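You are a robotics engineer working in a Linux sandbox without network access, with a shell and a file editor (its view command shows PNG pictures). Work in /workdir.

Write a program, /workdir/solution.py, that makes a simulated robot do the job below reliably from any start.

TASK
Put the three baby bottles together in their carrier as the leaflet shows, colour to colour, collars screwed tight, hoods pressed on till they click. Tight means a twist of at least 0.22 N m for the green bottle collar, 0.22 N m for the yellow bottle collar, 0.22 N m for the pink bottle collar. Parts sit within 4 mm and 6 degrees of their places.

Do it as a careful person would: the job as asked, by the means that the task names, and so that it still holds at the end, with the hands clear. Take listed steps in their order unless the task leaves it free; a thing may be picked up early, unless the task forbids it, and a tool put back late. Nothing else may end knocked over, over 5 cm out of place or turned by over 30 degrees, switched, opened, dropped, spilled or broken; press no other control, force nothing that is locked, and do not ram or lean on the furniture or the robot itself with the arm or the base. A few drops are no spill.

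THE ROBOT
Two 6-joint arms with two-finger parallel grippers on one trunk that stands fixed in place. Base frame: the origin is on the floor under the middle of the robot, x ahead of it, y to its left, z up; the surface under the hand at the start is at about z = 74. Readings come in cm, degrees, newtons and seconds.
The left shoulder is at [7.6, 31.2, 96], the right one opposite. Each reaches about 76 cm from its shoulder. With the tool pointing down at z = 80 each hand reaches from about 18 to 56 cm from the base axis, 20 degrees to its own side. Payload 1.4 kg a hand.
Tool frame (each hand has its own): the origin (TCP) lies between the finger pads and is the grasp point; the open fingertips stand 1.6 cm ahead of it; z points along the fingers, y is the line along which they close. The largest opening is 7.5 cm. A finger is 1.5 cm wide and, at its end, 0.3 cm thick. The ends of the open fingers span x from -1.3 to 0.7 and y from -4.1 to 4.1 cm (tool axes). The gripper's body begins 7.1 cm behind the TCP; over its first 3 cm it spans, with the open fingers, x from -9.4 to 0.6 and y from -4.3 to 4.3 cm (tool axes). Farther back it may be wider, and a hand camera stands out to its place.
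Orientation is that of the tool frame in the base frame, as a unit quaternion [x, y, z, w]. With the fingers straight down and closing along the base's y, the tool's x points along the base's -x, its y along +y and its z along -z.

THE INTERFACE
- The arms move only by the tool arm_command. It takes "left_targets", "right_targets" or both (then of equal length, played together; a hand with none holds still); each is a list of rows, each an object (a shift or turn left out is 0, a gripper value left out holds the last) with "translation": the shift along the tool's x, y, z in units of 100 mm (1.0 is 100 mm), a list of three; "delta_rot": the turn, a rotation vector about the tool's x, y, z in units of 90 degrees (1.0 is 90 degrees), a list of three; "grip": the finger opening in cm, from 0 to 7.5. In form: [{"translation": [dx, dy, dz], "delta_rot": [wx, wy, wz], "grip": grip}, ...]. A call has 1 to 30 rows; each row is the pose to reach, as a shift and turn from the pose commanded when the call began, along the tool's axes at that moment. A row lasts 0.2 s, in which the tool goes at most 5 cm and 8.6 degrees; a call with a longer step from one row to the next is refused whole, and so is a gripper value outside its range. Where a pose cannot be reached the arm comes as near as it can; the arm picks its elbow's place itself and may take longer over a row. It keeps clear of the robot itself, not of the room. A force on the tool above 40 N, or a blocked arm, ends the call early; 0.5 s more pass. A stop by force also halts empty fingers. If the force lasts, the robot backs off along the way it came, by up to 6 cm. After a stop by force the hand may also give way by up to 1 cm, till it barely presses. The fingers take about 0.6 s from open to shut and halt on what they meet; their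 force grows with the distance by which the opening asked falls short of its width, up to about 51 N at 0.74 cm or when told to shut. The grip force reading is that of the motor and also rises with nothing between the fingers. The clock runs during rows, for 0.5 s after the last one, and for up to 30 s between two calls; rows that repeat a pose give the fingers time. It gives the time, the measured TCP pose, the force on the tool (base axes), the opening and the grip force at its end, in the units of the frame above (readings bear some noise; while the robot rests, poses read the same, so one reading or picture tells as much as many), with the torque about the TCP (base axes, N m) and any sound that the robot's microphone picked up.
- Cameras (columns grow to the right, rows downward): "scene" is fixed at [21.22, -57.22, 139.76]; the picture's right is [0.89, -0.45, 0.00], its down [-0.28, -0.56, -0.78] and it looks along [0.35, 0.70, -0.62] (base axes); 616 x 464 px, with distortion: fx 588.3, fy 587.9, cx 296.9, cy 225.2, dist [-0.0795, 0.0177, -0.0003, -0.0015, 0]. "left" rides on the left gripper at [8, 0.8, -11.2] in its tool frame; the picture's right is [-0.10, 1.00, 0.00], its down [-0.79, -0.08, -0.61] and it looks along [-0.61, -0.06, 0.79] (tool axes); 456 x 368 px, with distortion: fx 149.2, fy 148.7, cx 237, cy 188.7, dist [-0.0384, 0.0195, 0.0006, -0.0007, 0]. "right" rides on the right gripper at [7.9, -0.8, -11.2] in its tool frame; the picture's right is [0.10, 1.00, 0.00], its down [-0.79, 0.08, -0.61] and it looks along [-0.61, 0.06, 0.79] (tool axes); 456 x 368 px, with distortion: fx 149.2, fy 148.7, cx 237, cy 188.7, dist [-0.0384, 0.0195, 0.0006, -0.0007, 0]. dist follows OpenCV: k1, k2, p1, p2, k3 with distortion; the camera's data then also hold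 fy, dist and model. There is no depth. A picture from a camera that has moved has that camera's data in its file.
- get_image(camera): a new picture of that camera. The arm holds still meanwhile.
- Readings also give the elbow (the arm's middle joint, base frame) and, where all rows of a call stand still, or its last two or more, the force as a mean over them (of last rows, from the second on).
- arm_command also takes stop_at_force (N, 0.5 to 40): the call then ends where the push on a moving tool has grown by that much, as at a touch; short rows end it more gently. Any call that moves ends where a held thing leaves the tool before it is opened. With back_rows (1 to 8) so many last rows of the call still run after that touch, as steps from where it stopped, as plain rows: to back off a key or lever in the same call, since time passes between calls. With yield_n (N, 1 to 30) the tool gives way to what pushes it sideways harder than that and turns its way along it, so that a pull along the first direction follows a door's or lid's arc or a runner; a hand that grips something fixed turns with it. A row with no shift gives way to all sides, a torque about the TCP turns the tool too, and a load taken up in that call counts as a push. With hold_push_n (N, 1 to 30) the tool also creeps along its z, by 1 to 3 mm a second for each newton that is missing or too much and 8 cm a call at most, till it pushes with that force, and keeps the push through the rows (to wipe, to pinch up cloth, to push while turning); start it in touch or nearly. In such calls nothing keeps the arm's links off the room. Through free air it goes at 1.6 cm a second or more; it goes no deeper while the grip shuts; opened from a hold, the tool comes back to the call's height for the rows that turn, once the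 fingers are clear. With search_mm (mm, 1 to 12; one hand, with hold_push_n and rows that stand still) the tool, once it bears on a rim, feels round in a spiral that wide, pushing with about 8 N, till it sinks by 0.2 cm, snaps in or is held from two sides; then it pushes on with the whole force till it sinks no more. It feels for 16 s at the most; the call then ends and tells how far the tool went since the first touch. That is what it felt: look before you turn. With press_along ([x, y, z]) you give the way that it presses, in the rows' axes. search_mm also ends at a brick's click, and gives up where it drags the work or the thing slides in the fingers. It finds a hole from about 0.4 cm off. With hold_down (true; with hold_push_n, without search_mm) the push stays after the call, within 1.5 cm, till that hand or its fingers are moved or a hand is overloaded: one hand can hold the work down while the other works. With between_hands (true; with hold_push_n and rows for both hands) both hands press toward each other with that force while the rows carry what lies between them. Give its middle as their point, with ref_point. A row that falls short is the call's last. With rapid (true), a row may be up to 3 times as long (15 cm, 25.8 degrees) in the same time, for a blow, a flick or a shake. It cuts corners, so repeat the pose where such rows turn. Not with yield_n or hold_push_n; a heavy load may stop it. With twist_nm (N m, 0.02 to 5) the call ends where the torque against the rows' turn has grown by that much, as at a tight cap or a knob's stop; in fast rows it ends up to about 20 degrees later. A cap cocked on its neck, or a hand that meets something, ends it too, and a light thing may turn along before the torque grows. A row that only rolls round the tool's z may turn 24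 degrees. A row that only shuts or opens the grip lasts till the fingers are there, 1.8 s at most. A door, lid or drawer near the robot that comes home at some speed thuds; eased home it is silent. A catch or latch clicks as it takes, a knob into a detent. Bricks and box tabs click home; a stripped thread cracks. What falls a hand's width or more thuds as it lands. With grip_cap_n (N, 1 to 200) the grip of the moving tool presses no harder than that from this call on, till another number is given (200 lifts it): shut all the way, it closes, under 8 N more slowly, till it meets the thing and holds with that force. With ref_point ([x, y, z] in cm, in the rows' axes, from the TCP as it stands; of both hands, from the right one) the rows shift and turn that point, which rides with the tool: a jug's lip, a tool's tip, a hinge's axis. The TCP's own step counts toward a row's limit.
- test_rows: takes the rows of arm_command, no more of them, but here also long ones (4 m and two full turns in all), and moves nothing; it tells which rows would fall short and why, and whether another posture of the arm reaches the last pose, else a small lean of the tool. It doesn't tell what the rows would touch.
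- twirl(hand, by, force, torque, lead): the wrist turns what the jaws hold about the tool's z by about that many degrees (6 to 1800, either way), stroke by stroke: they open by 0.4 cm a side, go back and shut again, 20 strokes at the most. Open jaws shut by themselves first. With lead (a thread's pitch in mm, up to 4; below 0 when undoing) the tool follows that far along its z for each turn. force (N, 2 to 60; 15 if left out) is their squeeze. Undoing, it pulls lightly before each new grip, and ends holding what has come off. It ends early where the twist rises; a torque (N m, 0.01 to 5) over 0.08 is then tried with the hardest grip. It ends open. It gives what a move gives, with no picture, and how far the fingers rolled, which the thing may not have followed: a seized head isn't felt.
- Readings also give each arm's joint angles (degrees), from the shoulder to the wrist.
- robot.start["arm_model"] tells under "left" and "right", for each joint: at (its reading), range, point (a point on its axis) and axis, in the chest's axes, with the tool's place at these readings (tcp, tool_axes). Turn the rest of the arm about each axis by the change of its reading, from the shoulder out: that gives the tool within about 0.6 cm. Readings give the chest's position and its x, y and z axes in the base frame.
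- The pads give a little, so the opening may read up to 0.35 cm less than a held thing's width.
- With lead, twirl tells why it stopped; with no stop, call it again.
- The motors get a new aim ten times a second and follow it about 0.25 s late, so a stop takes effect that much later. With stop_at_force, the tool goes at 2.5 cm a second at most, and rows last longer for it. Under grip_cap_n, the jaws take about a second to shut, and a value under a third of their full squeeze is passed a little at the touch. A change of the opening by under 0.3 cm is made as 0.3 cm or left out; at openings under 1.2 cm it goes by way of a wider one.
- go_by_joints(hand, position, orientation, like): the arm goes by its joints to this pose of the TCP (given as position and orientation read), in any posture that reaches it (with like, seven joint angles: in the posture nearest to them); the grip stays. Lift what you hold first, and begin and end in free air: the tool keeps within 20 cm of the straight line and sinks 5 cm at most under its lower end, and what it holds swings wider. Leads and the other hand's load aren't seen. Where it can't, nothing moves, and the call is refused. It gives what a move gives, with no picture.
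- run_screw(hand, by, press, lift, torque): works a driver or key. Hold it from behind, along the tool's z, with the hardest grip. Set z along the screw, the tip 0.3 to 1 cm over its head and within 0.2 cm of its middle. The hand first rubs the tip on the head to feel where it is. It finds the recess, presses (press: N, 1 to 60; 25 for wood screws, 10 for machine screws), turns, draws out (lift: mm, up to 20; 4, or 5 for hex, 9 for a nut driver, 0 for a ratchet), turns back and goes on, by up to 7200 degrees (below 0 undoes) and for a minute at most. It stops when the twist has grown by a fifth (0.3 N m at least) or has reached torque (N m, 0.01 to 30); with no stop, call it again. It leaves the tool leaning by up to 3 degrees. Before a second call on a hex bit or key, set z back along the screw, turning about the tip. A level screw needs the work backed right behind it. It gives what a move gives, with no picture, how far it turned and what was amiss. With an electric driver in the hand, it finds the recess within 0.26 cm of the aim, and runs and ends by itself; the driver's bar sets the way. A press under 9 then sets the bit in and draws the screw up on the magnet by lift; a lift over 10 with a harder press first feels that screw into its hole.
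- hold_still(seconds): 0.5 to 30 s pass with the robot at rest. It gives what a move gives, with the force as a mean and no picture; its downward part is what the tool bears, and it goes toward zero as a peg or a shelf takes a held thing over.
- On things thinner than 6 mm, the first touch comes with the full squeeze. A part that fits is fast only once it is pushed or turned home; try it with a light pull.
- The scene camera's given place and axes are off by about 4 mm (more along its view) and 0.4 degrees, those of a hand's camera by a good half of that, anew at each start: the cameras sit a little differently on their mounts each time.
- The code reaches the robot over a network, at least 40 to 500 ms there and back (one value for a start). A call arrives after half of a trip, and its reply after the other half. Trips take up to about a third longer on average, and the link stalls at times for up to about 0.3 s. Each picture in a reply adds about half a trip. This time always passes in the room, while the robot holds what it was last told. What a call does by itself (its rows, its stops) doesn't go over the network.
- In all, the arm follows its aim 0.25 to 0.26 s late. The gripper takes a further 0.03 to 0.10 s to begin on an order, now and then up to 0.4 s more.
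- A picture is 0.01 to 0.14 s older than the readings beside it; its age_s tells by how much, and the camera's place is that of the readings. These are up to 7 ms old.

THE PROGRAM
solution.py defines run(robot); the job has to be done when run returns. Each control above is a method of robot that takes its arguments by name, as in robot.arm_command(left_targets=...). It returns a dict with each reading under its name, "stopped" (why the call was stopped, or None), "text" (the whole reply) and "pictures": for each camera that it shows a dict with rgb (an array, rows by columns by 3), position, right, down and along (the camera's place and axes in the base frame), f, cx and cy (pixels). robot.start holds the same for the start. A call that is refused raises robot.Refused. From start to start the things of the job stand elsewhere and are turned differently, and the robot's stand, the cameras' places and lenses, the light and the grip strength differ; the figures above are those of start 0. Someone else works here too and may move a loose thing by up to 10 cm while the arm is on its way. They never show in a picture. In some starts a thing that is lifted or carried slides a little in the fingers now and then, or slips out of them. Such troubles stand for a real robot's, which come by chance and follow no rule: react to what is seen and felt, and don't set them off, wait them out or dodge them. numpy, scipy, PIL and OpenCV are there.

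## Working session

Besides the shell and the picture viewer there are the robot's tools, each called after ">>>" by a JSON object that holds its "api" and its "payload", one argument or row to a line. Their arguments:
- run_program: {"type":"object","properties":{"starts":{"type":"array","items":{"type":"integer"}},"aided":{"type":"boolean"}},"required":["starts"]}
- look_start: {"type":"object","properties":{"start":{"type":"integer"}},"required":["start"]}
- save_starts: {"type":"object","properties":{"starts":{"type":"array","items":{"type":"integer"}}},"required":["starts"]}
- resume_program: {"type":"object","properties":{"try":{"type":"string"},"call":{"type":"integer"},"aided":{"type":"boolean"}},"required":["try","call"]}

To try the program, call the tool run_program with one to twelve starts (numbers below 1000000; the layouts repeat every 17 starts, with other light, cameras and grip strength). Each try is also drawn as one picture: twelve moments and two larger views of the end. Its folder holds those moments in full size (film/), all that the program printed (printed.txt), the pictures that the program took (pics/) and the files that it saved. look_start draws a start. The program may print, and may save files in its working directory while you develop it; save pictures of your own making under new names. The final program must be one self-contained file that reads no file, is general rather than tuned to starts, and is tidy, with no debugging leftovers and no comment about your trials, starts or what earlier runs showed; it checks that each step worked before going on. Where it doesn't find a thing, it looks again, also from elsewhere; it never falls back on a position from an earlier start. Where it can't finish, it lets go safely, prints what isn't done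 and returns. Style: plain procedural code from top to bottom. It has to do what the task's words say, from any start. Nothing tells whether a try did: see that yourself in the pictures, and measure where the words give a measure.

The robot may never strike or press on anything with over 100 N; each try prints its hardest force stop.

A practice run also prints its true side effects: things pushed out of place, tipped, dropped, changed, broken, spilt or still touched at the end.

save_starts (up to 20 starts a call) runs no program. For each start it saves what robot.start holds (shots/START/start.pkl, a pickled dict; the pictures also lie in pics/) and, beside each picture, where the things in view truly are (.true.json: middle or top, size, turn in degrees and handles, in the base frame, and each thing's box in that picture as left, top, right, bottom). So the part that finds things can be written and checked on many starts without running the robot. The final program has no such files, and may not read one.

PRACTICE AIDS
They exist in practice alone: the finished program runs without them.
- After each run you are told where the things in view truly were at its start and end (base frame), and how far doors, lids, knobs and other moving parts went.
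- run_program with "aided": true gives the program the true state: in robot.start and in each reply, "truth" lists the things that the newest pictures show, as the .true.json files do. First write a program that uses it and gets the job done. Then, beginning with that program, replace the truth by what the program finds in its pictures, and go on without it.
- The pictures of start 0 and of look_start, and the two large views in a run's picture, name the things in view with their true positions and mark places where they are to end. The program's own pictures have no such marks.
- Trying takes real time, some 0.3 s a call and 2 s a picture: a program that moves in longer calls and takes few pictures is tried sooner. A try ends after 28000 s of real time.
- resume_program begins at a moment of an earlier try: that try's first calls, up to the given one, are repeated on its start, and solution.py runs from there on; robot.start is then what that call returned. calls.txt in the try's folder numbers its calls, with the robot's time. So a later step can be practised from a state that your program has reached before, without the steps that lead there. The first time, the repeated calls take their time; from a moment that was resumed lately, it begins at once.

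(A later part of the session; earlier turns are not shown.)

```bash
    for part in [part for part in job.parts if part.known and part.shown > .4 and part.fit < .45]:
        for far in (False, True):
            kept = job.mean, job.cov, [dict(vars(p)) for p in job.parts]
            found = find(job, [part], [picture], .62, part_pose(job, part)[0]) if far and not part.hand else []
            if far and not found:
                break
            fit, (job.mean, job.cov) = part.fit, (before[0].copy(), before[1].copy())
            if far:
                put_at(job, part, found[0][1], UP, STANDING * [.2, .2, 1, 1, 1, 1])
            else:
                shake(job, part, 6 * SLIDE if part.hand else NUDGED if part.level else 2 * LET_GO)
            widened = job.mean.copy(), job.cov.copy()
            track(job, picture)
            if part.fit > max(.5, fit + .25):
                before = widened
                break
            job.mean, job.cov = kept[:2]
            for p, fields in zip(job.parts, kept[2]):
                vars(p).update(fields)
    picture.eye, picture.axes, _ = camera_pose(job, picture)
    return picture


def survey(job, wanted):
    """Look the table over with all cameras and find the wanted parts afresh. Returns the pictures."""
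    pictures = []

    def record(camera):
        picture = look(job, camera)
        anchors = find(job, [part for part in wanted if not part.known], [picture], .75) if not job.posts else []
        for part, foot in anchors:
            put_at(job, part, foot, UP, STANDING)
        if anchors:
            track(job, picture, 4)
        pictures.append((job.reply, picture))

    for hand in SIDE:
        park(job, hand)
    record('scene')
    for hand in SIDE:
        for view in [PARKED] + VIEWS:
            travel(job, hand, *view_pose(hand, *view))
            record(hand)
    found = find(job, wanted, [picture for _, picture in pictures], .35)
    for part in wanted:
        part.known = False
    for part, foot in found:
        put_at(job, part, foot, UP, STANDING * [.2, .2, 1, 1, 1, 1])
    for reply, picture in pictures:
        read(job, reply)
        track(job, picture)
    return [picture for _, picture in pictures]


E
cat > src/g_plan.py <<'E'
# ---------------------------------------------------------------- choosing grips

# How each kind is gripped: the height on it, its width there, the force and how far to lift it out.
GRIP = {'ring': Record(height=0),
        'bottle': Record(height=10.4, width=3.5, force=15, lift=5),
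        'vent': Record(height=8.85, width=3.45, force=12, lift=6),
        'teat': Record(height=1.75, width=2.2, force=3, lift=5),
        'collar': Record(height=1.25, width=4.6, force=15, lift=5),
        'hood': Record(height=1.5, width=4.45, force=15, lift=5.5)}
# How each kind is seated: its foot's height over the bottle's, the heights over that at which it is
# lined up first and last, how closely, the height at which it is let go, and the push it gets.
SEAT = {'bottle': Record(height=0, hover=6.5, last=3.8, tolerance=.08, drop=-.1, push=7),
        'vent': Record(height=2.7, hover=11, last=3, tolerance=.12, drop=.5, push=6),
        'teat': Record(height=11.3, hover=3.5, last=1.1, tolerance=.06, drop=-.05, push=5),
        'collar': Record(height=10.6, hover=7, last=2.3, tolerance=.07, drop=-.4, push=12),
        'hood': Record(height=12.3, hover=5.5, last=1.4, tolerance=.08, drop=-.2, push=7)}
TIGHT_COLLAR, SNAPPED_HOOD = 10.1, 12.2
FINGER_ROOM = 2.0
YAW_STEP = 15
LEANS = range(-30, 51, 5)


def usual_hold(height, lean):
    """Foot and axis, in the tool frame, of a part that is gripped at this height and lean."""
    axis = tool_frame(0, lean)[2]
    return PAD - (height + .25 * min(1, abs(lean) / 30)) * axis, axis


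def actual_hold(job, part):
    foot, axes = own_pose(job, part)
    return foot, axes[:, 2]


def pose_for(hold, foot, axis, yaw):
    """The tool pose that has a part, held so, at this foot and axis."""
    frame = frame_about(axis) @ turn(yaw * UP) @ frame_about(hold[1]).T
    return foot - frame @ hold[0], frame


def stances(job, hand, hold, foot, axis, opening, cylinders, rise, aslant=False):
    """All yaws about a part at which the hand can be there and `rise` above, each with a cost.
    With `aslant`, the hand may also come in along its fingers."""
    points, found = hand_points(job, opening), {}
    for yaw in range(0, 360, YAW_STEP):
        position, frame = pose_for(hold, foot, axis, yaw)
        if joint_slack(inverse(hand, position, frame)) < -4:
            continue
        for way in [UP, -frame[:, 2]][:1 + aslant]:
            path = [position + height * way for height in (0, rise / 3, rise)]
            joints = [joints_for(job, hand, place, frame) for place in path]
            slack, own = min(map(joint_slack, joints)), min(own_clearance(hand, q) for q in joints)
            if slack < 3 or own < .6:
                continue
            gap = min(clearance(job, points, cylinders, place, frame) for place in path)
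            if gap > .2:
                cost = (abs(joints[0][5]) / 120 + abs(joints[0][4] - 90) / 50 + 1.5 * ramp(slack, 12, 3) ** 2
                        + 2 * ramp(own, 2.5, .6) ** 2 + 3 * ramp(gap, 1.8, .2) ** 2 + .5 * (way is not UP))
                if yaw not in found or cost < found[yaw].cost:
                    found[yaw] = Record(hand=hand, hold=hold, yaw=yaw, way=way, cost=cost)
    return found


def cheapest(options):
    return min(options, key=lambda option: option.cost, default=None)


def lean_cost(lean):
    return ((lean - 8) / 22) ** 2


def seat_pose(job, kind, target, above=0):
    """Where a part's foot and axis belong on its ring or bottle."""
    foot, axes = part_pose(job, target)
    return foot + (SEAT[kind].height + POCKET_FLOOR * (kind == 'bottle') + above) * axes[:, 2], axes[:, 2]


def free_spots(job, part):
    """Bare places amid the parts where one can be set down, the roomiest and most central first."""
    spots = np.stack(np.meshgrid(np.arange(26, 60, 2), np.arange(-24, 34, 2)), -1).reshape(-1, 2)
    spots = spots[(spots @ job.spread[:, :2].T + job.spread[:, 2]).max(1) < 0]
    cylinders = obstacles(job, [part])
    room = (np.linalg.norm(spots[:, None] - cylinders[:, :2], axis=-1) - cylinders[:, 2]).min(1)
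    room = np.minimum(room, job.room[tuple((spots - ROOM_CORNER[:2]).astype(int).T)][:, 0])
    chosen = []
    for index in np.argsort(np.linalg.norm(spots - [38, 0], axis=1) / 6 - np.minimum(room, 7)):
        if room[index] > 3.6 and all(np.linalg.norm(spots[index] - spot[:2]) > 5 for spot in chosen):
            chosen.append(np.r_[spots[index], TABLE])
    return chosen[:10]


def plan_grip(job, part, target):
    """The best grip on a part, and the spot at which to set it down again if that grip can't seat it."""
    grip, foot, axes = GRIP[part.kind], *part_pose(job, part)
    opening, around = grip.width + FINGER_ROOM, obstacles(job, [part, part.over])
    around_seat = obstacles(job, [part, target])

    def best(hand, lean, place, axis, cylinders, rise, aslant=False):
        return cheapest(stances(job, hand, usual_hold(grip.height, lean), place, axis, opening, cylinders, rise, aslant).values())

    picks, puts = {}, {}
    for key in [(hand, lean) for hand in SIDE for lean in LEANS]:
        picks[key] = best(*key, foot, axes[:, 2], around, grip.lift, aslant=part.kind != 'vent')
        puts[key] = best(*key, *seat_pose(job, part.kind, target), around_seat, SEAT[part.kind].hover)
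    picks, puts = ({key: option.cost + lean_cost(key[1]) / 2 for key, option in options.items() if option} for options in (picks, puts))
    plans = [(picks[key] + puts[key] + lean_cost(key[1]) / 2, key, None) for key in picks if key in puts]
    if not plans or min(plans)[0] > 5:
        for spot in free_spots(job, part):
            legs = [[(costs[key] + there.cost, key) for key in sorted(costs, key=costs.get)[:5]
                     for there in [best(*key, spot, UP, around, grip.lift)] if there] for costs in (picks, puts)]
            if all(legs):
                plans.append((min(legs[0])[0] + min(legs[1])[0] + 3 + 3 * part.relays, min(legs[0])[1], spot))
    if not plans:
        raise RuntimeError(f'no hand can take {name(part)} to its place')
    _, key, spot = min(plans, key=lambda plan: plan[0])
    return best(*key, foot, axes[:, 2], around, grip.lift, aslant=part.kind != 'vent'), spot


def plan_stroke(job, bottle):
    """The stance at which to grip a collar for screwing, with the angle it can be turned from there."""
    foot, axis = seat_pose(job, 'collar', bottle)
    cylinders, strokes = obstacles(job, [bottle]), []
    for hand in SIDE:
        for lean in LEANS:
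            found = stances(job, hand, usual_hold(GRIP['collar'].height, lean), foot, axis, GRIP['collar'].width + 1.6, cylinders, 4)
            for yaw, first in found.items():
                costs = [first.cost]
                while len(costs) < 9 and (yaw - YAW_STEP * len(costs)) % 360 in found:
                    costs.append(found[(yaw - YAW_STEP * len(costs)) % 360].cost)
                    span = YAW_STEP * (len(costs) - 1)
                    strokes.append(Record(**{**vars(first), 'span': span, 'cost': max(costs) + lean_cost(lean) + 300 / span}))
    if not strokes:
        raise RuntimeError(f'no hand can turn the {bottle.colour} collar')
    return cheapest(strokes)


E
cat > src/h_task.py <<'E'
# ---------------------------------------------------------------- handling parts

def name(part):
    return f'the {part.colour} {part.kind}'


def confirm(job, hand, part, place):
    """Look, and make sure that the part shows and is still about at this place."""
    look(job, hand)
    if part.fit < .35 and part.shown > .25:
        part.doubted = True
        raise RuntimeError(f'{name(part)} is not to be seen where it was')
    if np.linalg.norm(part_pose(job, part)[0] - place) > 1.5:
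        raise RuntimeError(f'{name(part)} has moved')


def confirm_held(job, part):
    hand = part.hand
    if job.arms[hand].opening < GRIP[part.kind].width - .9:
        raise RuntimeError(f'{name(part)} is not in the fingers')


def pick(job, part, stance):
    """Take a part and lift it out."""
    hand, grip, place = stance.hand, GRIP[part.kind], part_pose(job, part)[0]

    def pose(height):
        foot, axes = part_pose(job, part)
        position, frame = pose_for(stance.hold, foot, axes[:, 2], stance.yaw)
        return position + height * stance.way, frame

    travel(job, hand, *pose(grip.lift), opening=grip.width + FINGER_ROOM)
    confirm(job, hand, part, place)
    settle(job, hand, *pose(grip.lift), .3)
    for height in (.6 * grip.lift, .3 * grip.lift, .6):
        nudge(job, hand, *pose(height), stop_at_force=15)
    confirm(job, hand, part, place)
    settle(job, hand, *pose(0), .1)
    position, frame = tool_pose(job, hand)
    set_fingers(job, hand, 0, grip.force)
    if abs(job.arms[hand].opening - grip.width) > .7:
        set_fingers(job, hand, grip.width + FINGER_ROOM)
        raise RuntimeError(f'the fingers missed {name(part)}')
    hand_over(job, part, hand)
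    shake(job, part, [.04, .3, .04, 2, 1])
    loosen(job, part.slots[5:], [.15 if part.kind == 'teat' else .015])
    foot, axes = own_pose(job, part)
    rows = np.zeros((2, len(job.mean)))
    rows[0, part.slots[[1, 3]]], rows[1, part.slots[3]] = (1, -np.radians(grip.height)), -1
    pin(job, rows, [-(foot + grip.height * axes[:, 2])[1], -np.degrees(axes[1, 2])], [.03, .7])
    part.over = None
    for place in (position + UP, position + UP + (grip.lift - 1) * stance.way):
        nudge(job, hand, place, frame)
    look(job, hand)
    confirm_held(job, part)


def let_go(job, part, rise):
    """Open the fingers, rise clear and look at how the part has come to rest."""
    hand = part.hand
    position, frame = tool_pose(job, hand)
    hand_over(job, part, None)
    shake(job, part, LET_GO)
    set_fingers(job, hand, GRIP[part.kind].width + 1.6)
    for height in (.5, 1.5, rise):
        nudge(job, hand, position + height * UP, frame)
    look(job, hand)


def stand_level(job, part, height):
    """Take in that a part stands upright at this height."""
    put_at(job, part, np.r_[part_pose(job, part)[0][:2], height], UP, STANDING * [.1, .1, 1, 1, 1, 1])
    part.rest, part.level = height, True


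def set_down(job, part, spot):
    """Stand the held part on the table."""
    hand, grip = part.hand, GRIP[part.kind]
    stance = cheapest(stances(job, hand, actual_hold(job, part), spot, UP, grip.width + 1.6, obstacles(job), 3).values())
    if not stance:
        raise RuntimeError(f'there is no room to set {name(part)} down')
    travel(job, hand, *pose_for(actual_hold(job, part), spot + 3 * UP, UP, stance.yaw))
    look(job, hand)
    confirm_held(job, part)
    settle(job, hand, *pose_for(actual_hold(job, part), spot + 1.2 * UP, UP, stance.yaw), .2)
    lower(job, hand, *pose_for(actual_hold(job, part), spot - .1 * UP, UP, stance.yaw), .35, 5)
    part.level, part.relays = False, part.relays + 1
    let_go(job, part, grip.lift)
    if angle_between(part_pose(job, part)[1][:, 2], UP) < 12:
        stand_level(job, part, TABLE)


def insert(job, part, target):
    """Line the held part up over its seat by sight, lower it and let it go."""
    hand, seat, place = part.hand, SEAT[part.kind], part_pose(job, target)[0]
    stance = cheapest(stances(job, hand, actual_hold(job, part), *seat_pose(job, part.kind, target),
                              GRIP[part.kind].width + 1.6, obstacles(job, [target]), seat.hover).values())
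    if not stance:
        part.spot = free_spots(job, part)[0]
        raise RuntimeError(f'{name(part)} can not be seated as it is held')

    def pose(above):
        return pose_for(actual_hold(job, part), *seat_pose(job, part.kind, target, above), stance.yaw)

    def offset():
        foot, axis = seat_pose(job, part.kind, target)
        return np.linalg.norm(np.cross(part_pose(job, part)[0] - foot, axis))

    travel(job, hand, *pose(seat.hover))
    confirm(job, hand, target, place)
    confirm_held(job, part)
    settle(job, hand, *pose(seat.hover), .2, actual_hold(job, part)[0])
    look(job, 'scene')
    lower(job, hand, *pose(seat.last), .8, 7)
    for _ in range(4):
        confirm(job, hand, target, place)
        if offset() < 1.5 * seat.tolerance:
            break
        settle(job, hand, *pose(seat.last), seat.tolerance, actual_hold(job, part)[0])
    above = lower(job, hand, *pose(seat.drop), .35, seat.push) + seat.drop
    shake(job, target, [.08, .08, 0, 0, 0])
    if above > max(seat.drop, 0) + .8:
        nudge(job, hand, *pose(above + 1))
        shake(job, part, 4 * SLIDE)
        raise RuntimeError(f'{name(part)} caught on the way in')
    part.level, part.over = False, target
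    let_go(job, part, 4.5)


def join(job, part, target):
    """Check that a part sits on its seat; if so it counts as one with the bottle from now on."""
    foot, axis = seat_pose(job, part.kind, target)
    own_foot, own_axes = part_pose(job, part)
    miss = own_foot - foot
    if np.hypot(*miss[:2]) > .4 or abs(miss[2]) > .45 or angle_between(own_axes[:, 2], axis) > 6 or part.fit < .35:
        raise RuntimeError(f'{name(part)} does not sit right')
    if part.kind == 'bottle':
        stand_level(job, part, TABLE + POCKET_FLOOR)
        part.pieces.append(('ring', part.colour, -POCKET_FLOOR))
        job.parts = [p for p in job.parts if p is not target]
    else:
        target.pieces.append((part.kind, part.colour, SEAT[part.kind].height))
        job.parts = [p for p in job.parts if p is not part]


def screw(job, bottle):
    """Turn a collar in strokes till it is tight, pressing so that the bottle can't spin."""
    stroke, place = plan_stroke(job, bottle), part_pose(job, bottle)[0]
    hand, arm, width = stroke.hand, job.arms[stroke.hand], GRIP['collar'].width
    turned, twists = 0, []

    def pose(angle, above=0):
        return pose_for(stroke.hold, *seat_pose(job, 'collar', bottle, above - .5 * ramp(turned + angle, 0, 600)), stroke.yaw - angle)

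    def arc_joints(start, end):
        return [joints_for(job, hand, *pose(angle)) for angle in np.linspace(start, end, 2 + int(abs(end - start) / 7))[1:]]

    travel(job, hand, *pose(0, 4), opening=width + 1.6)
    confirm(job, hand, bottle, place)
    settle(job, hand, *pose(0, 4), .2)
    lower(job, hand, *pose(0), 1.2, 7)
    while turned < 1500:
        confirm(job, hand, bottle, place)
        settle(job, hand, *pose(0), .1)
        set_fingers(job, hand, 0, 40)
        droop, angle, tight = arm.droop.copy(), 0, False
        while angle < stroke.span and not tight:
            end = min(stroke.span, angle + 30)
            path = [arm.q] * (angle == 0) + arc_joints(angle, end)
            command(job, hand, [q + droop + give(hand, q, SCREW_PUSH) for q in path], stride=3.6)
            angle = end
            position, frame = pose(angle)
            miss = joints_for(job, hand, np.r_[position[:2], tool_pose(job, hand)[0][2]], frame) - arm.q
            droop[:5] += .4 * miss[:5]
            twists.append(arm.torque[2])
            tight = twists[-1] - np.median(twists[:6]) > TIGHT_TWIST
        command(job, hand, [joints_for(job, hand, *pose(angle - 3 * tight)) + droop], stride=.6)
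        set_fingers(job, hand, width + 1.6)
        shake(job, bottle, [.08, .08, 0, 0, 0])
        if not tight:
            command(job, hand, [q + arm.droop for q in arc_joints(angle, 0)], stride=3.6)
        turned += angle
        bottle.pieces = [(kind, colour, SEAT[kind].height - .5 * ramp(turned, 0, 600) if kind == 'collar' else lift) for kind, colour, lift in bottle.pieces]
        if tight:
            break
    position, frame = tool_pose(job, hand)
    for height in (1, 4):
        nudge(job, hand, position + height * UP, frame)
    if not tight:
        raise RuntimeError(f'the {bottle.colour} collar does not get tight')


def press_hood(job, bottle):
    """Press on the top of a hood with the shut fingers till it clicks."""
    top, place = PROFILE['hood'][-1, 1], part_pose(job, bottle)[0]
    options = []
    for hand in SIDE:
        for lean in LEANS:
            for option in stances(job, hand, usual_hold(top + .8, lean), *seat_pose(job, 'hood', bottle), 0, obstacles(job, [bottle]), 3).values():
                option.cost += 2 * lean_cost(lean)
                options.append(option)
    stance = cheapest(options)
    if not stance:
        raise RuntimeError(f'no hand can press the {bottle.colour} hood')
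    hand = stance.hand

    def pose(above):
        return pose_for(stance.hold, *seat_pose(job, 'hood', bottle, above), stance.yaw)

    travel(job, hand, *pose(3))
    confirm(job, hand, bottle, place)
    set_fingers(job, hand, 0, 20)
    settle(job, hand, *pose(1), .15)
    droop, job.snapped = job.arms[hand].droop.copy(), False
    lower(job, hand, *pose(-2.5), .3, 34)
    clicked, job.snapped = job.snapped, False
    command(job, hand, [joints_for(job, hand, *pose(above)) + droop for above in (0, 3)], stride=.6)
    shake(job, bottle, [.08, .08, 0, 0, 0])
    if not clicked:
        raise RuntimeError(f'the {bottle.colour} hood did not click')


def recover(job):
    """After trouble: note what has slipped out of a hand, and seek whatever is in doubt."""
    for hand in SIDE:
        load = held_by(job, hand)
        if load and job.arms[hand].opening < GRIP[load.kind].width - .9:
            hand_over(job, load, None)
            load.doubted, load.known, load.rest = True, False, TABLE
            set_fingers(job, hand, OPEN)
    doubted = [part for part in job.parts if part.doubted]
    if doubted:
        survey(job, doubted)
        for part in doubted:
            part.doubted = not part.known


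def retry(job, action, *arguments):
    """Carry an action out, trying again after trouble. Returns whether it worked."""
    for _ in range(6):
        try:
            recover(job)
            action(job, *arguments)
            return True
        except RuntimeError as trouble:
            print('Trouble:', trouble)
    return False


def fit_part(job, part, target):
    """Bring a part to its seat, by way of the table if one grip won't do."""
    while not part.hand or part.spot is not None:
        if not part.hand:
            stance, part.spot = plan_grip(job, part, target)
            pick(job, part, stance)
        if part.spot is not None:
            set_down(job, part, part.spot)
    insert(job, part, target)
    join(job, part, target)


# ---------------------------------------------------------------- the job

def new_job(robot):
    job = Record(robot=robot, reply=robot.start, mean=np.zeros(0), cov=np.zeros((0, 0)), arms={}, cameras={}, parts=[],
                 posts=[], room=np.full(ROOM_SIZE, 99.), working=None, snapped=False)
    job.cameras['scene'] = add_unknowns(job, SCENE_CAMERA_SPREAD)
    for hand in SIDE:
        job.cameras[hand] = add_unknowns(job, HAND_CAMERA_SPREAD)
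        job.arms[hand] = Record(slots=add_unknowns(job, ARM_SPREAD), q=np.zeros(6), droop=np.zeros(6))
    for kind in ('ring',) + STEPS:
        for colour in {'vent': ['blue'] * 3, 'teat': ['white'] * 3}.get(kind, COLOURS):
            job.parts.append(Record(kind=kind, colour=colour, pieces=[(kind, colour, 0)], slots=add_unknowns(job, STANDING),
                                    rest=TABLE + STAND_FLOOR * (kind == 'vent'), known=False, level=True, doubted=False,
                                    hand=None, over=None, spot=None, relays=0, shown=0, fit=0))
    read(job, robot.start)
    for arm in job.arms.values():
        arm.aim = arm.q.copy()
    return job


def run(robot):
    job = new_job(robot)
    map_room(job, survey(job, job.parts))
    feet = {id(part): part_pose(job, part)[0] for part in job.parts if part.known}
    job.spread = ConvexHull([foot[:2] for foot in feet.values()]).equations
    job.posts = [(*feet[id(part)][:2], radius, TABLE + top) for part in job.parts if part.kind == 'vent' and part.known
                 for radius, top in ((4.5, 1), (1, 5.5))]
    targets = sorted((part for part in job.parts if part.kind == 'ring'), key=lambda ring: -feet[id(ring)][0])
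    for kind in STEPS:
        for index, target in enumerate(targets):
            choices = [part for part in job.parts if part.kind == kind and (part.colour == target.colour or part.colour not in COLOURS)]
            part = min(choices, key=lambda p: part_pose(job, p)[0][0])
            done = retry(job, fit_part, part, target)
            if done and kind == 'bottle':
                targets[index] = part
            if done and kind == 'collar':
                done = retry(job, screw, target)
            if done and kind == 'hood':
                done = retry(job, press_hood, target)
            if not done:
                print(f'Not done: the {kind} of the {target.colour} bottle, and all that comes after it.')
                return
    park(job, job.working)
    print('All three bottles are put together.')
E
rm src/z_tmp.py
python - <<'E'
s=open('/workdir/src/a_head.py').read()
s=s.replace("STIFFNESS = np.array([7, 7, 7, .33, .33, .19])          # N m per degree","COMPLIANCE = np.array([.14, .24, .14, 3, 3, 5.2])       # degrees per N m")
s=s.replace("POCKET_FLOOR, STAND_FLOOR = 0.7, 0.8","POCKET_FLOOR, STAND_FLOOR = 0.7, 0.8\nSCREW_PUSH, TIGHT_TWIST = 16, 0.3")
open('/workdir/src/a_head.py','w').write(s)
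s=open('/workdir/src/c_vis.py').read()
s=s.replace("def find(job, parts, pictures, threshold):","def find(job, parts, pictures, threshold, near=None):")
s=s.replace("""    for part in others:
        if not part.hand:""","""    if near is not None:
        free &= np.linalg.norm(GRID - near[:2], axis=-1) < 14
    for part in others:
        if not part.hand:""")
open('/workdir/src/c_vis.py','w').write(s)
E
sh mk.sh
cat > dev/wrap.py <<'E'
"""development wrapper: logs every call, and traces the program's functions"""
import sys,time,pickle,copy,traceback,os; sys.path.insert(0,'/workdir/dev')
import numpy as np, prog
from prog import Record
import vis1
np.set_printoptions(precision=2,suppress=True,linewidth=220)
LOG=[]; ST=Record(job=None,truth=[],n=0,ctx=[],pic=None)
OUT=open('trace.txt','w')
def say(*a):
    print(ST.n,*a,file=OUT); OUT.flush()
class Proxy:
    def __init__(s,r): s.r=r; s.start=r.start; s.Refused=r.Refused
    def __getattr__(s,name):
        def f(**k):
            rep=getattr(s.r,name)(**k); ST.n+=1
            if rep.get('truth') is not None and name=='get_image': ST.truth=rep['truth']
            e={a:b for a,b in rep.items() if a!='pictures'}; e['call']=(name,k,ST.n); e['ctx']=list(ST.ctx)
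            if ST.job is not None: e['aim']={h:a.aim.copy() for h,a in ST.job.arms.items()}
            e['pictures']={c:{a:b for a,b in p.items() if a!='rgb'} for c,p in rep['pictures'].items()}
            LOG.append(e)
            if rep.get('heard'): say('HEARD',rep['heard'])
            if name=='arm_command':
                h='left' if 'left_targets' in k else 'right'
                if rep['stopped'] or 'reach' in rep['text']: say('TEXT',[x for x in rep['text'].split('\n') if not x.startswith(('time_s','left_','right_','chest'))])
            return rep
        return f
def snap(job):
    r=job.robot; job.robot=None; room=job.room; job.room=None
    try: return pickle.dumps(job)
    finally: job.robot=r; job.room=room
def tobj(kind,col,foot):
    T=[t for t in ST.truth if t['name'].split()[-1].replace('tube','vent')==kind and (kind in('vent','teat') or t['name'].startswith(col))]
    if kind=='ring':
        T=[o for o in vis1.truth_objs(ST.truth) if o['kind']=='ring' and o['col']==col]
        return (T[0]['base'],0) if T else None
    if not T: return None
    t=min(T,key=lambda t:np.linalg.norm(np.array(t['centre'])-foot)); return np.array(t['centre']),t['tilt']
HALF={'ring':0,'bottle':5.6,'vent':4.5,'teat':2.075,'collar':1.3,'hood':2.0}
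def centre(job,p):
    f,a=prog.part_pose(job,p); return f+HALF[p.kind]*a[:,2],prog.angle_between(a[:,2],prog.UP)
def hook(name,pre=None,post=None,ctx=True):
    f=getattr(prog,name)
    def g(job,*a,**k):
        ST.job=job
        if pre: pre(job,*a,**k)
        if ctx: ST.ctx.append(name)
        try: r=f(job,*a,**k)
        except RuntimeError as e:
            if name in('fit_part','screw','press_hood','recover'): say('TROUBLE',e)
            raise
        finally:
            if ctx: ST.ctx.pop()
        if post: post(r,job,*a,**k)
        return r
    setattr(prog,name,g)
ST.focus=[]
def pre_look(job,cam): LOG.append({'snap':snap(job),'cam':cam,'n':ST.n+1})
def post_look(pic,job,cam):
    LOG.append({'after':snap(job),'cam':cam,'n':ST.n,'pose':(pic.eye,pic.axes)})
    out=[];E=[]
    for p in ST.focus:
        if not p.known: continue
        c,tl=centre(job,p); t=tobj(p.kind,p.colour,c)
        out.append(f'{p.kind}{"*" if p.hand else ""} {p.shown:.1f}/{p.fit:.2f} tilt {tl:.1f}'+(f'/{t[1]} e{c-t[0]}' if t else '')); E.append(c-t[0] if t else None)
    if len(E)==2 and all(e is not None for e in E): out.append(f'REL {E[0]-E[1]}')
    if len(ST.focus)==2 and 'insert' in ST.ctx and ST.focus[0].kind in prog.SEAT: out.append(f'off {prog.part_pose(job,ST.focus[0])[0]-prog.seat_pose(job,ST.focus[0].kind,ST.focus[1])[0]}')
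    st=[f'{p.kind[0]}{p.colour[0]}:{p.fit:.1f}' for p in job.parts if p.known and p.shown>.4 and p.fit<.45]
    say('  look',cam,' | '.join(out),*(['stray']+st if st else []))
def focus(*p): ST.focus=list(p)
def lean_of(hold): return round(float(np.degrees(np.arctan2(hold[1][0],-hold[1][2]))))
def install():
    hook('look',pre_look,post_look,False)
    hook('fit_part',lambda j,p,t:say('FIT',p.colour,p.kind,'->',t.colour,'t',j.reply['time_s'],'cpu',round(time.process_time())))
    hook('plan_grip',None,lambda r,j,p,t:say(' plan',r[0].hand,'lean',lean_of(r[0].hold),'yaw',r[0].yaw,'way',r[0].way,'cost',round(r[0].cost,1),'at',prog.part_pose(j,p)[0],'spot',r[1]))
    hook('pick',lambda j,p,s:focus(p),lambda r,j,p,s:say(' picked',j.arms[s.hand].opening))
    hook('insert',lambda j,p,t:(focus(p,t),say(' insert')))
    hook('set_down',lambda j,p,s:(focus(p),say(' set_down')))
    hook('screw',lambda j,b:(focus(b),say('SCREW',b.colour)))
    hook('plan_stroke',None,lambda r,j,b:say(' stroke',r.hand,'lean',lean_of(r.hold),'yaw',r.yaw,'span',r.span,'cost',round(r.cost,1)))
    hook('press_hood',lambda j,b:(focus(b),say('PRESS',b.colour)))
    hook('recover'); hook('travel'); hook('let_go')
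    hook('survey',lambda j,w:focus(),lambda r,j,w:say('SURVEY',[(p.kind[0]+p.colour[0],round(float(getattr(p,'score',0)),2)) for p in w]))
    hook('settle'); hook('lower',None,lambda r,j,h,*a:say('  lower left',round(r,2),'F',j.arms[h].force))
    def post_cmd(r,job,h,*a,**k):
        LOG[-1]['tool']=prog.tool_pose(job,h); LOG[-1]['q']=job.arms[h].q.copy(); LOG[-1]['hand']=h
        if ST.ctx[-1:]==['screw']: say('   F',job.arms[h].force,'T',job.arms[h].torque,'op',job.arms[h].opening,'p',prog.tool_pose(job,h)[0])
    hook('command',None,post_cmd,False)
def run(robot):
    install()
    try: prog.run(Proxy(robot))
    except Exception: say(traceback.format_exc()); print(traceback.format_exc()[-900:])
    finally:
        say('END cpu',round(time.process_time())); LOG.append({'room':ST.job.room}); pickle.dump(LOG,open('log.pkl','wb'))
E
cat > solution.py <<'E'
import sys
sys.path.insert(0,'/workdir/dev')
from wrap import run
E
python -c "
import sys; sys.path.insert(0,'dev'); import prog"; wc -l dev/prog.py
```

```text
1386 dev/prog.py
```

>>> {"api": "run_program", "payload": {
  "starts": [7],
  "aided": true
}}

```text
start 7: the program ran to its end; ended at 263 s after 245 calls; force stops 0; side effects: dc yellow bottle is still touched; picture: runs/030_start7/film.png
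truly, at the start (base frame, cm): bottle carrier middle [53.0, 10.0, 75.9], turned -90.0 degrees; green sleeved bottle middle [38.1, 32.1, 79.6], turned -151.0 degrees; vent tube middle [49.5, 38.5, 79.3], turned -107.0 degrees; teat middle [34.8, 19.1, 76.1], turned -100.0 degrees; yellow sleeved bottle middle [46.5, 53.3, 79.6], turned 154.0 degrees; vent tube middle [55.7, 36.6, 79.3], turned -107.0 degrees; teat middle [67.4, -17.8, 76.1], turned -175.0 degrees; pink sleeved bottle middle [62.7, 23.7, 79.6], turned -89.0 degrees; vent tube middle [62.0, 34.7, 79.3], turned -107.0 degrees; teat middle [63.6, 10.5, 76.1], turned 88.0 degrees; green bottle collar middle [38.2, 5.0, 75.3], turned 7.0 degrees; green bottle hood middle [62.7, 3.1, 76.0], turned -113.0 degrees; yellow bottle collar middle [42.1, -11.0, 75.3], turned -4.0 degrees; yellow bottle hood middle [50.7, -19.9, 76.0], turned 115.0 degrees; pink bottle collar middle [57.1, -9.3, 75.3], turned 73.0 degrees; pink bottle hood middle [40.0, -3.6, 76.0], turned -45.0 degrees
truly, at the end (base frame, cm): bottle carrier middle [53.2, 9.9, 75.9], turned -90.0 degrees; green sleeved bottle middle [38.1, 32.1, 79.6], turned -151.0 degrees; vent tube middle [49.5, 38.5, 79.3], turned -107.0 degrees; teat middle [34.8, 19.1, 76.1], turned -100.0 degrees; yellow sleeved bottle middle [53.7, 9.6, 83.2], turned 106.0 degrees; vent tube middle [55.7, 36.6, 79.3], turned -107.0 degrees; teat middle [67.4, -17.8, 76.1], turned -175.0 degrees; pink sleeved bottle middle [62.7, 23.7, 79.6], turned -89.0 degrees; vent tube middle [62.0, 34.7, 79.3], turned -107.0 degrees; teat middle [63.6, 10.5, 76.1], turned 88.0 degrees; green bottle collar middle [38.2, 5.0, 75.3], turned 7.0 degrees; green bottle hood middle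 [62.7, 3.1, 76.0], turned -113.0 degrees; yellow bottle collar middle [42.1, -11.0, 75.3], turned -4.0 degrees; yellow bottle hood middle [50.7, -19.9, 76.0], turned 115.0 degrees; pink bottle collar middle [57.1, -9.3, 75.3], turned 73.0 degrees; pink bottle hood middle [40.0, -3.6, 76.0], turned -45.0 degrees
Trouble: the yellow bottle caught on the way in
Trouble: the yellow bottle does not sit right
Trouble: the yellow bottle does not sit right
Trouble: the yellow bottle caught on the way in
Trouble: the yellow bottle does not sit right
Trouble: the yellow bottle caught on the way in
Not done: the bottle of the yellow bottle, and all that comes after it.
```

```bash
cd /workdir; cut -c1-230 runs/030_start7/trace.txt | head -70
```

```text
3   look scene 
5   look left 
7   look left 
9   look left 
11   look left 
14   look right 
16   look right 
18   look right 
20   look right 
20 SURVEY [('rg', 0.6), ('ry', 0.42), ('rp', 0.75), ('bg', 0.55), ('by', 0.8), ('bp', 0.69), ('vb', 0.68), ('vb', 0.68), ('vb', 0.71), ('tw', 0.69), ('tw', 0.73), ('tw', 0.78), ('cg', 0.71), ('cy', 0.71), ('cp', 0.69), ('hg', 0.65
20 FIT yellow bottle -> yellow t 28.7 cpu 10
20  plan left lean -20 yaw 30 way [0. 0. 1.] cost 0.0 at [47.32 53.7  73.99] spot None
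23   look left bottle 1.0/0.84 tilt 0.0/0 e[ 0.8   0.35 -0.01]
28   look left bottle 1.0/0.90 tilt 0.0/0 e[ 0.79  0.32 -0.01]
33   look left bottle* 1.0/0.93 tilt 0.9/1 e[0.76 0.29 0.04]
33  picked 3.61
33  insert
36   look left bottle* 1.0/0.79 tilt 0.5/1 e[0.72 0.12 0.3 ] | ring 0.6/0.92 tilt 0.1/0 e[ 0.9  -0.09  0.04] | REL [-0.18  0.21  0.26] | off [-0.03  0.22  6.96]
39   look scene bottle* 0.5/0.58 tilt 0.7/2 e[ 0.82 -0.01  0.57] | ring 0.3/0.77 tilt 0.1/0 e[ 0.9  -0.08  0.04] | REL [-0.08  0.07  0.53] | off [-0.24  0.2   6.33]
43   lower left -0.37 F [-10.4   3.9  -1.9]
44   look left bottle* 1.0/0.81 tilt 0.2/0 e[0.68 0.04 0.29] | ring 0.6/0.75 tilt 0.1/0 e[ 0.87 -0.06  0.04] | REL [-0.2   0.1   0.25] | off [ 0.31 -0.08  3.45]
53   look left bottle* 1.0/0.71 tilt 0.6/1 e[0.69 0.05 0.34] | ring 0.5/0.67 tilt 0.1/0 e[ 0.86 -0.07  0.04] | REL [-0.17  0.11  0.31] | off [-0.12  0.04  3.51]
62   look left bottle* 1.0/0.87 tilt 0.9/1 e[0.68 0.07 0.24] | ring 0.6/0.92 tilt 0.1/0 e[ 0.85 -0.06  0.04] | REL [-0.17  0.13  0.2 ] | off [0.52 0.02 4.1 ]
71   look left bottle* 1.0/0.83 tilt 0.3/0 e[0.71 0.   0.21] | ring 0.6/0.82 tilt 0.1/0 e[ 0.85 -0.06  0.04] | REL [-0.14  0.06  0.18] | off [0.19 0.07 3.78]
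77   lower left 2.8 F [-0.5  1.   8.6]
78 TROUBLE the yellow bottle caught on the way in
78 FIT yellow bottle -> yellow t 98.3 cpu 13
78  insert
80   look left bottle* 1.0/0.92 tilt 0.3/0 e[ 0.9  -0.03  0.02] | ring 0.6/1.00 tilt 0.1/0 e[ 0.84 -0.05  0.04] | REL [ 0.06  0.02 -0.02] | off [0.07 0.05 6.28]
81   look scene bottle* 0.5/0.75 tilt 0.5/0 e[ 0.84 -0.01  0.13] | ring 0.3/0.79 tilt 0.1/0 e[ 0.84 -0.05  0.04] | REL [0.   0.04 0.09] | off [-0.03  0.08  6.29]
85   lower left -0.17 F [-9.   4.8 -2.5]
86   look left bottle* 1.0/0.83 tilt 1.3/1 e[0.62 0.1  0.13] | ring 0.6/0.84 tilt 0.1/0 e[ 0.83 -0.04  0.04] | REL [-0.21  0.14  0.1 ] | off [ 0.5  -0.32  3.8 ]
91   look left bottle* 1.0/0.80 tilt 0.3/0 e[0.73 0.07 0.22] | ring 0.6/0.80 tilt 0.1/0 e[ 0.83 -0.05  0.04] | REL [-0.1   0.12  0.18] | off [-0.02 -0.06  3.68]
103   lower left 0.32 F [ 4.  -1.9  8.3]
108   look left bottle 1.0/0.55 tilt 2.2/0 e[0.6  0.   0.58] | ring 0.2/0.64 tilt 0.1/0 e[ 0.95 -0.1   0.03] | REL [-0.36  0.11  0.55] | off [-0.2  -0.04  0.55]
108 TROUBLE the yellow bottle does not sit right
108 FIT yellow bottle -> yellow t 126.8 cpu 14
108  plan left lean -20 yaw 345 way [0. 0. 1.] cost 0.1 at [53.76  9.86 75.29] spot None
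110   look left bottle 1.0/0.56 tilt 2.4/0 e[0.54 0.03 0.71]
115   look left bottle 1.0/0.54 tilt 2.6/0 e[0.57 0.02 0.64]
121   look left bottle* 1.0/0.88 tilt 1.4/2 e[0.7  0.05 0.34]
121  picked 3.46
121  insert
123   look left bottle* 1.0/0.87 tilt 0.5/1 e[0.56 0.04 0.42] | ring 0.6/0.90 tilt 0.1/0 e[ 0.84 -0.02  0.03] | REL [-0.28  0.06  0.39] | off [ 0.06 -0.19  6.79]
128   look scene bottle* 0.5/0.80 tilt 0.3/1 e[0.61 0.11 0.34] | ring 0.4/0.74 tilt 0.1/0 e[ 0.84 -0.02  0.03] | REL [-0.22  0.13  0.31] | off [ 0.1  -0.05  6.41]
131   lower left -0.12 F [ 0.3 -1.   0.3]
132   look left bottle* 1.0/0.57 tilt 1.0/0 e[0.43 0.27 0.46] | ring 0.6/0.85 tilt 0.1/0 e[ 0.83 -0.01  0.03] | REL [-0.4   0.28  0.44] | off [ 0.1  -0.05  3.84]
143   lower left 0.45 F [-9.2  2.7  7.9]
148   look left bottle 1.0/0.53 tilt 2.9/0 e[0.56 0.12 0.75] | ring 0.2/0.68 tilt 0.1/0 e[ 0.88 -0.1   0.02] | REL [-0.32  0.22  0.73] | off [-0.19  0.05  0.74]
148 TROUBLE the yellow bottle does not sit right
148 FIT yellow bottle -> yellow t 166.9 cpu 17
148  plan left lean -20 yaw 345 way [0. 0. 1.] cost 0.1 at [53.79  9.85 75.46] spot None
150   look left bottle 1.0/0.54 tilt 3.3/0 e[0.51 0.14 0.88]
155   look left bottle 1.0/0.59 tilt 3.4/0 e[0.54 0.13 0.8 ]
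164   look left bottle* 1.0/0.87 tilt 0.8/0 e[0.58 0.12 0.46]
164  picked 3.46
164  insert
166   look left bottle* 1.0/0.88 tilt 0.3/0 e[0.61 0.07 0.34] | ring 0.6/0.84 tilt 0.2/0 e[ 0.86 -0.07  0.02] | REL [-0.25  0.14  0.32] | off [0.16 0.02 6.62]
167   look scene bottle* 0.5/0.81 tilt 0.2/1 e[ 0.74 -0.01  0.27] | ring 0.3/0.72 tilt 0.1/0 e[ 0.86 -0.06  0.02] | REL [-0.11  0.05  0.25] | off [0.18 0.04 6.55]
170   lower left 0.02 F [ 9.4 -3.9  0. ]
171   look left bottle* 1.0/0.85 tilt 1.7/1 e[0.42 0.21 0.53] | ring 0.6/0.92 tilt 0.2/0 e[ 0.85 -0.06  0.02] | REL [-0.44  0.27  0.51] | off [ 0.23 -0.09  4.12]
180   look left bottle* 1.0/0.80 tilt 0.4/1 e[0.54 0.13 0.43] | ring 0.5/0.70 tilt 0.2/0 e[ 0.85 -0.05  0.02] | REL [-0.31  0.19  0.41] | off [-0.05 -0.11  3.71]
184   lower left 3.05 F [ 3.5 -1.  10.6]
185 TROUBLE the yellow bottle caught on the way in
185 FIT yellow bottle -> yellow t 204.6 cpu 19
185  insert
187   look left bottle* 1.0/0.87 tilt 3.5/4 e[0.81 0.1  0.11] | ring 0.5/0.92 tilt 0.2/0 e[ 0.84 -0.04  0.02] | REL [-0.03  0.14  0.09] | off [-0.95  0.36  6.  ]
190   look scene bottle* 0.4/0.97 tilt 0.5/1 e[0.73 0.1  0.14] | ring 0.4/0.63 tilt 0.2/0 e[ 0.84 -0.06  0.02] | REL [-0.11  0.16  0.12] | off [ 0.34 -0.16  6.42]
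194   lower left -0.04 F [-0.5  0.5  1.5]
195   look left bottle* 1.0/0.83 tilt 0.6/0 e[0.71 0.11 0.19] | ring 0.6/0.75 tilt 0.2/0 e[ 0.84 -0.04  0.02] | REL [-0.14  0.16  0.17] | off [-0.08 -0.07  3.87]
```

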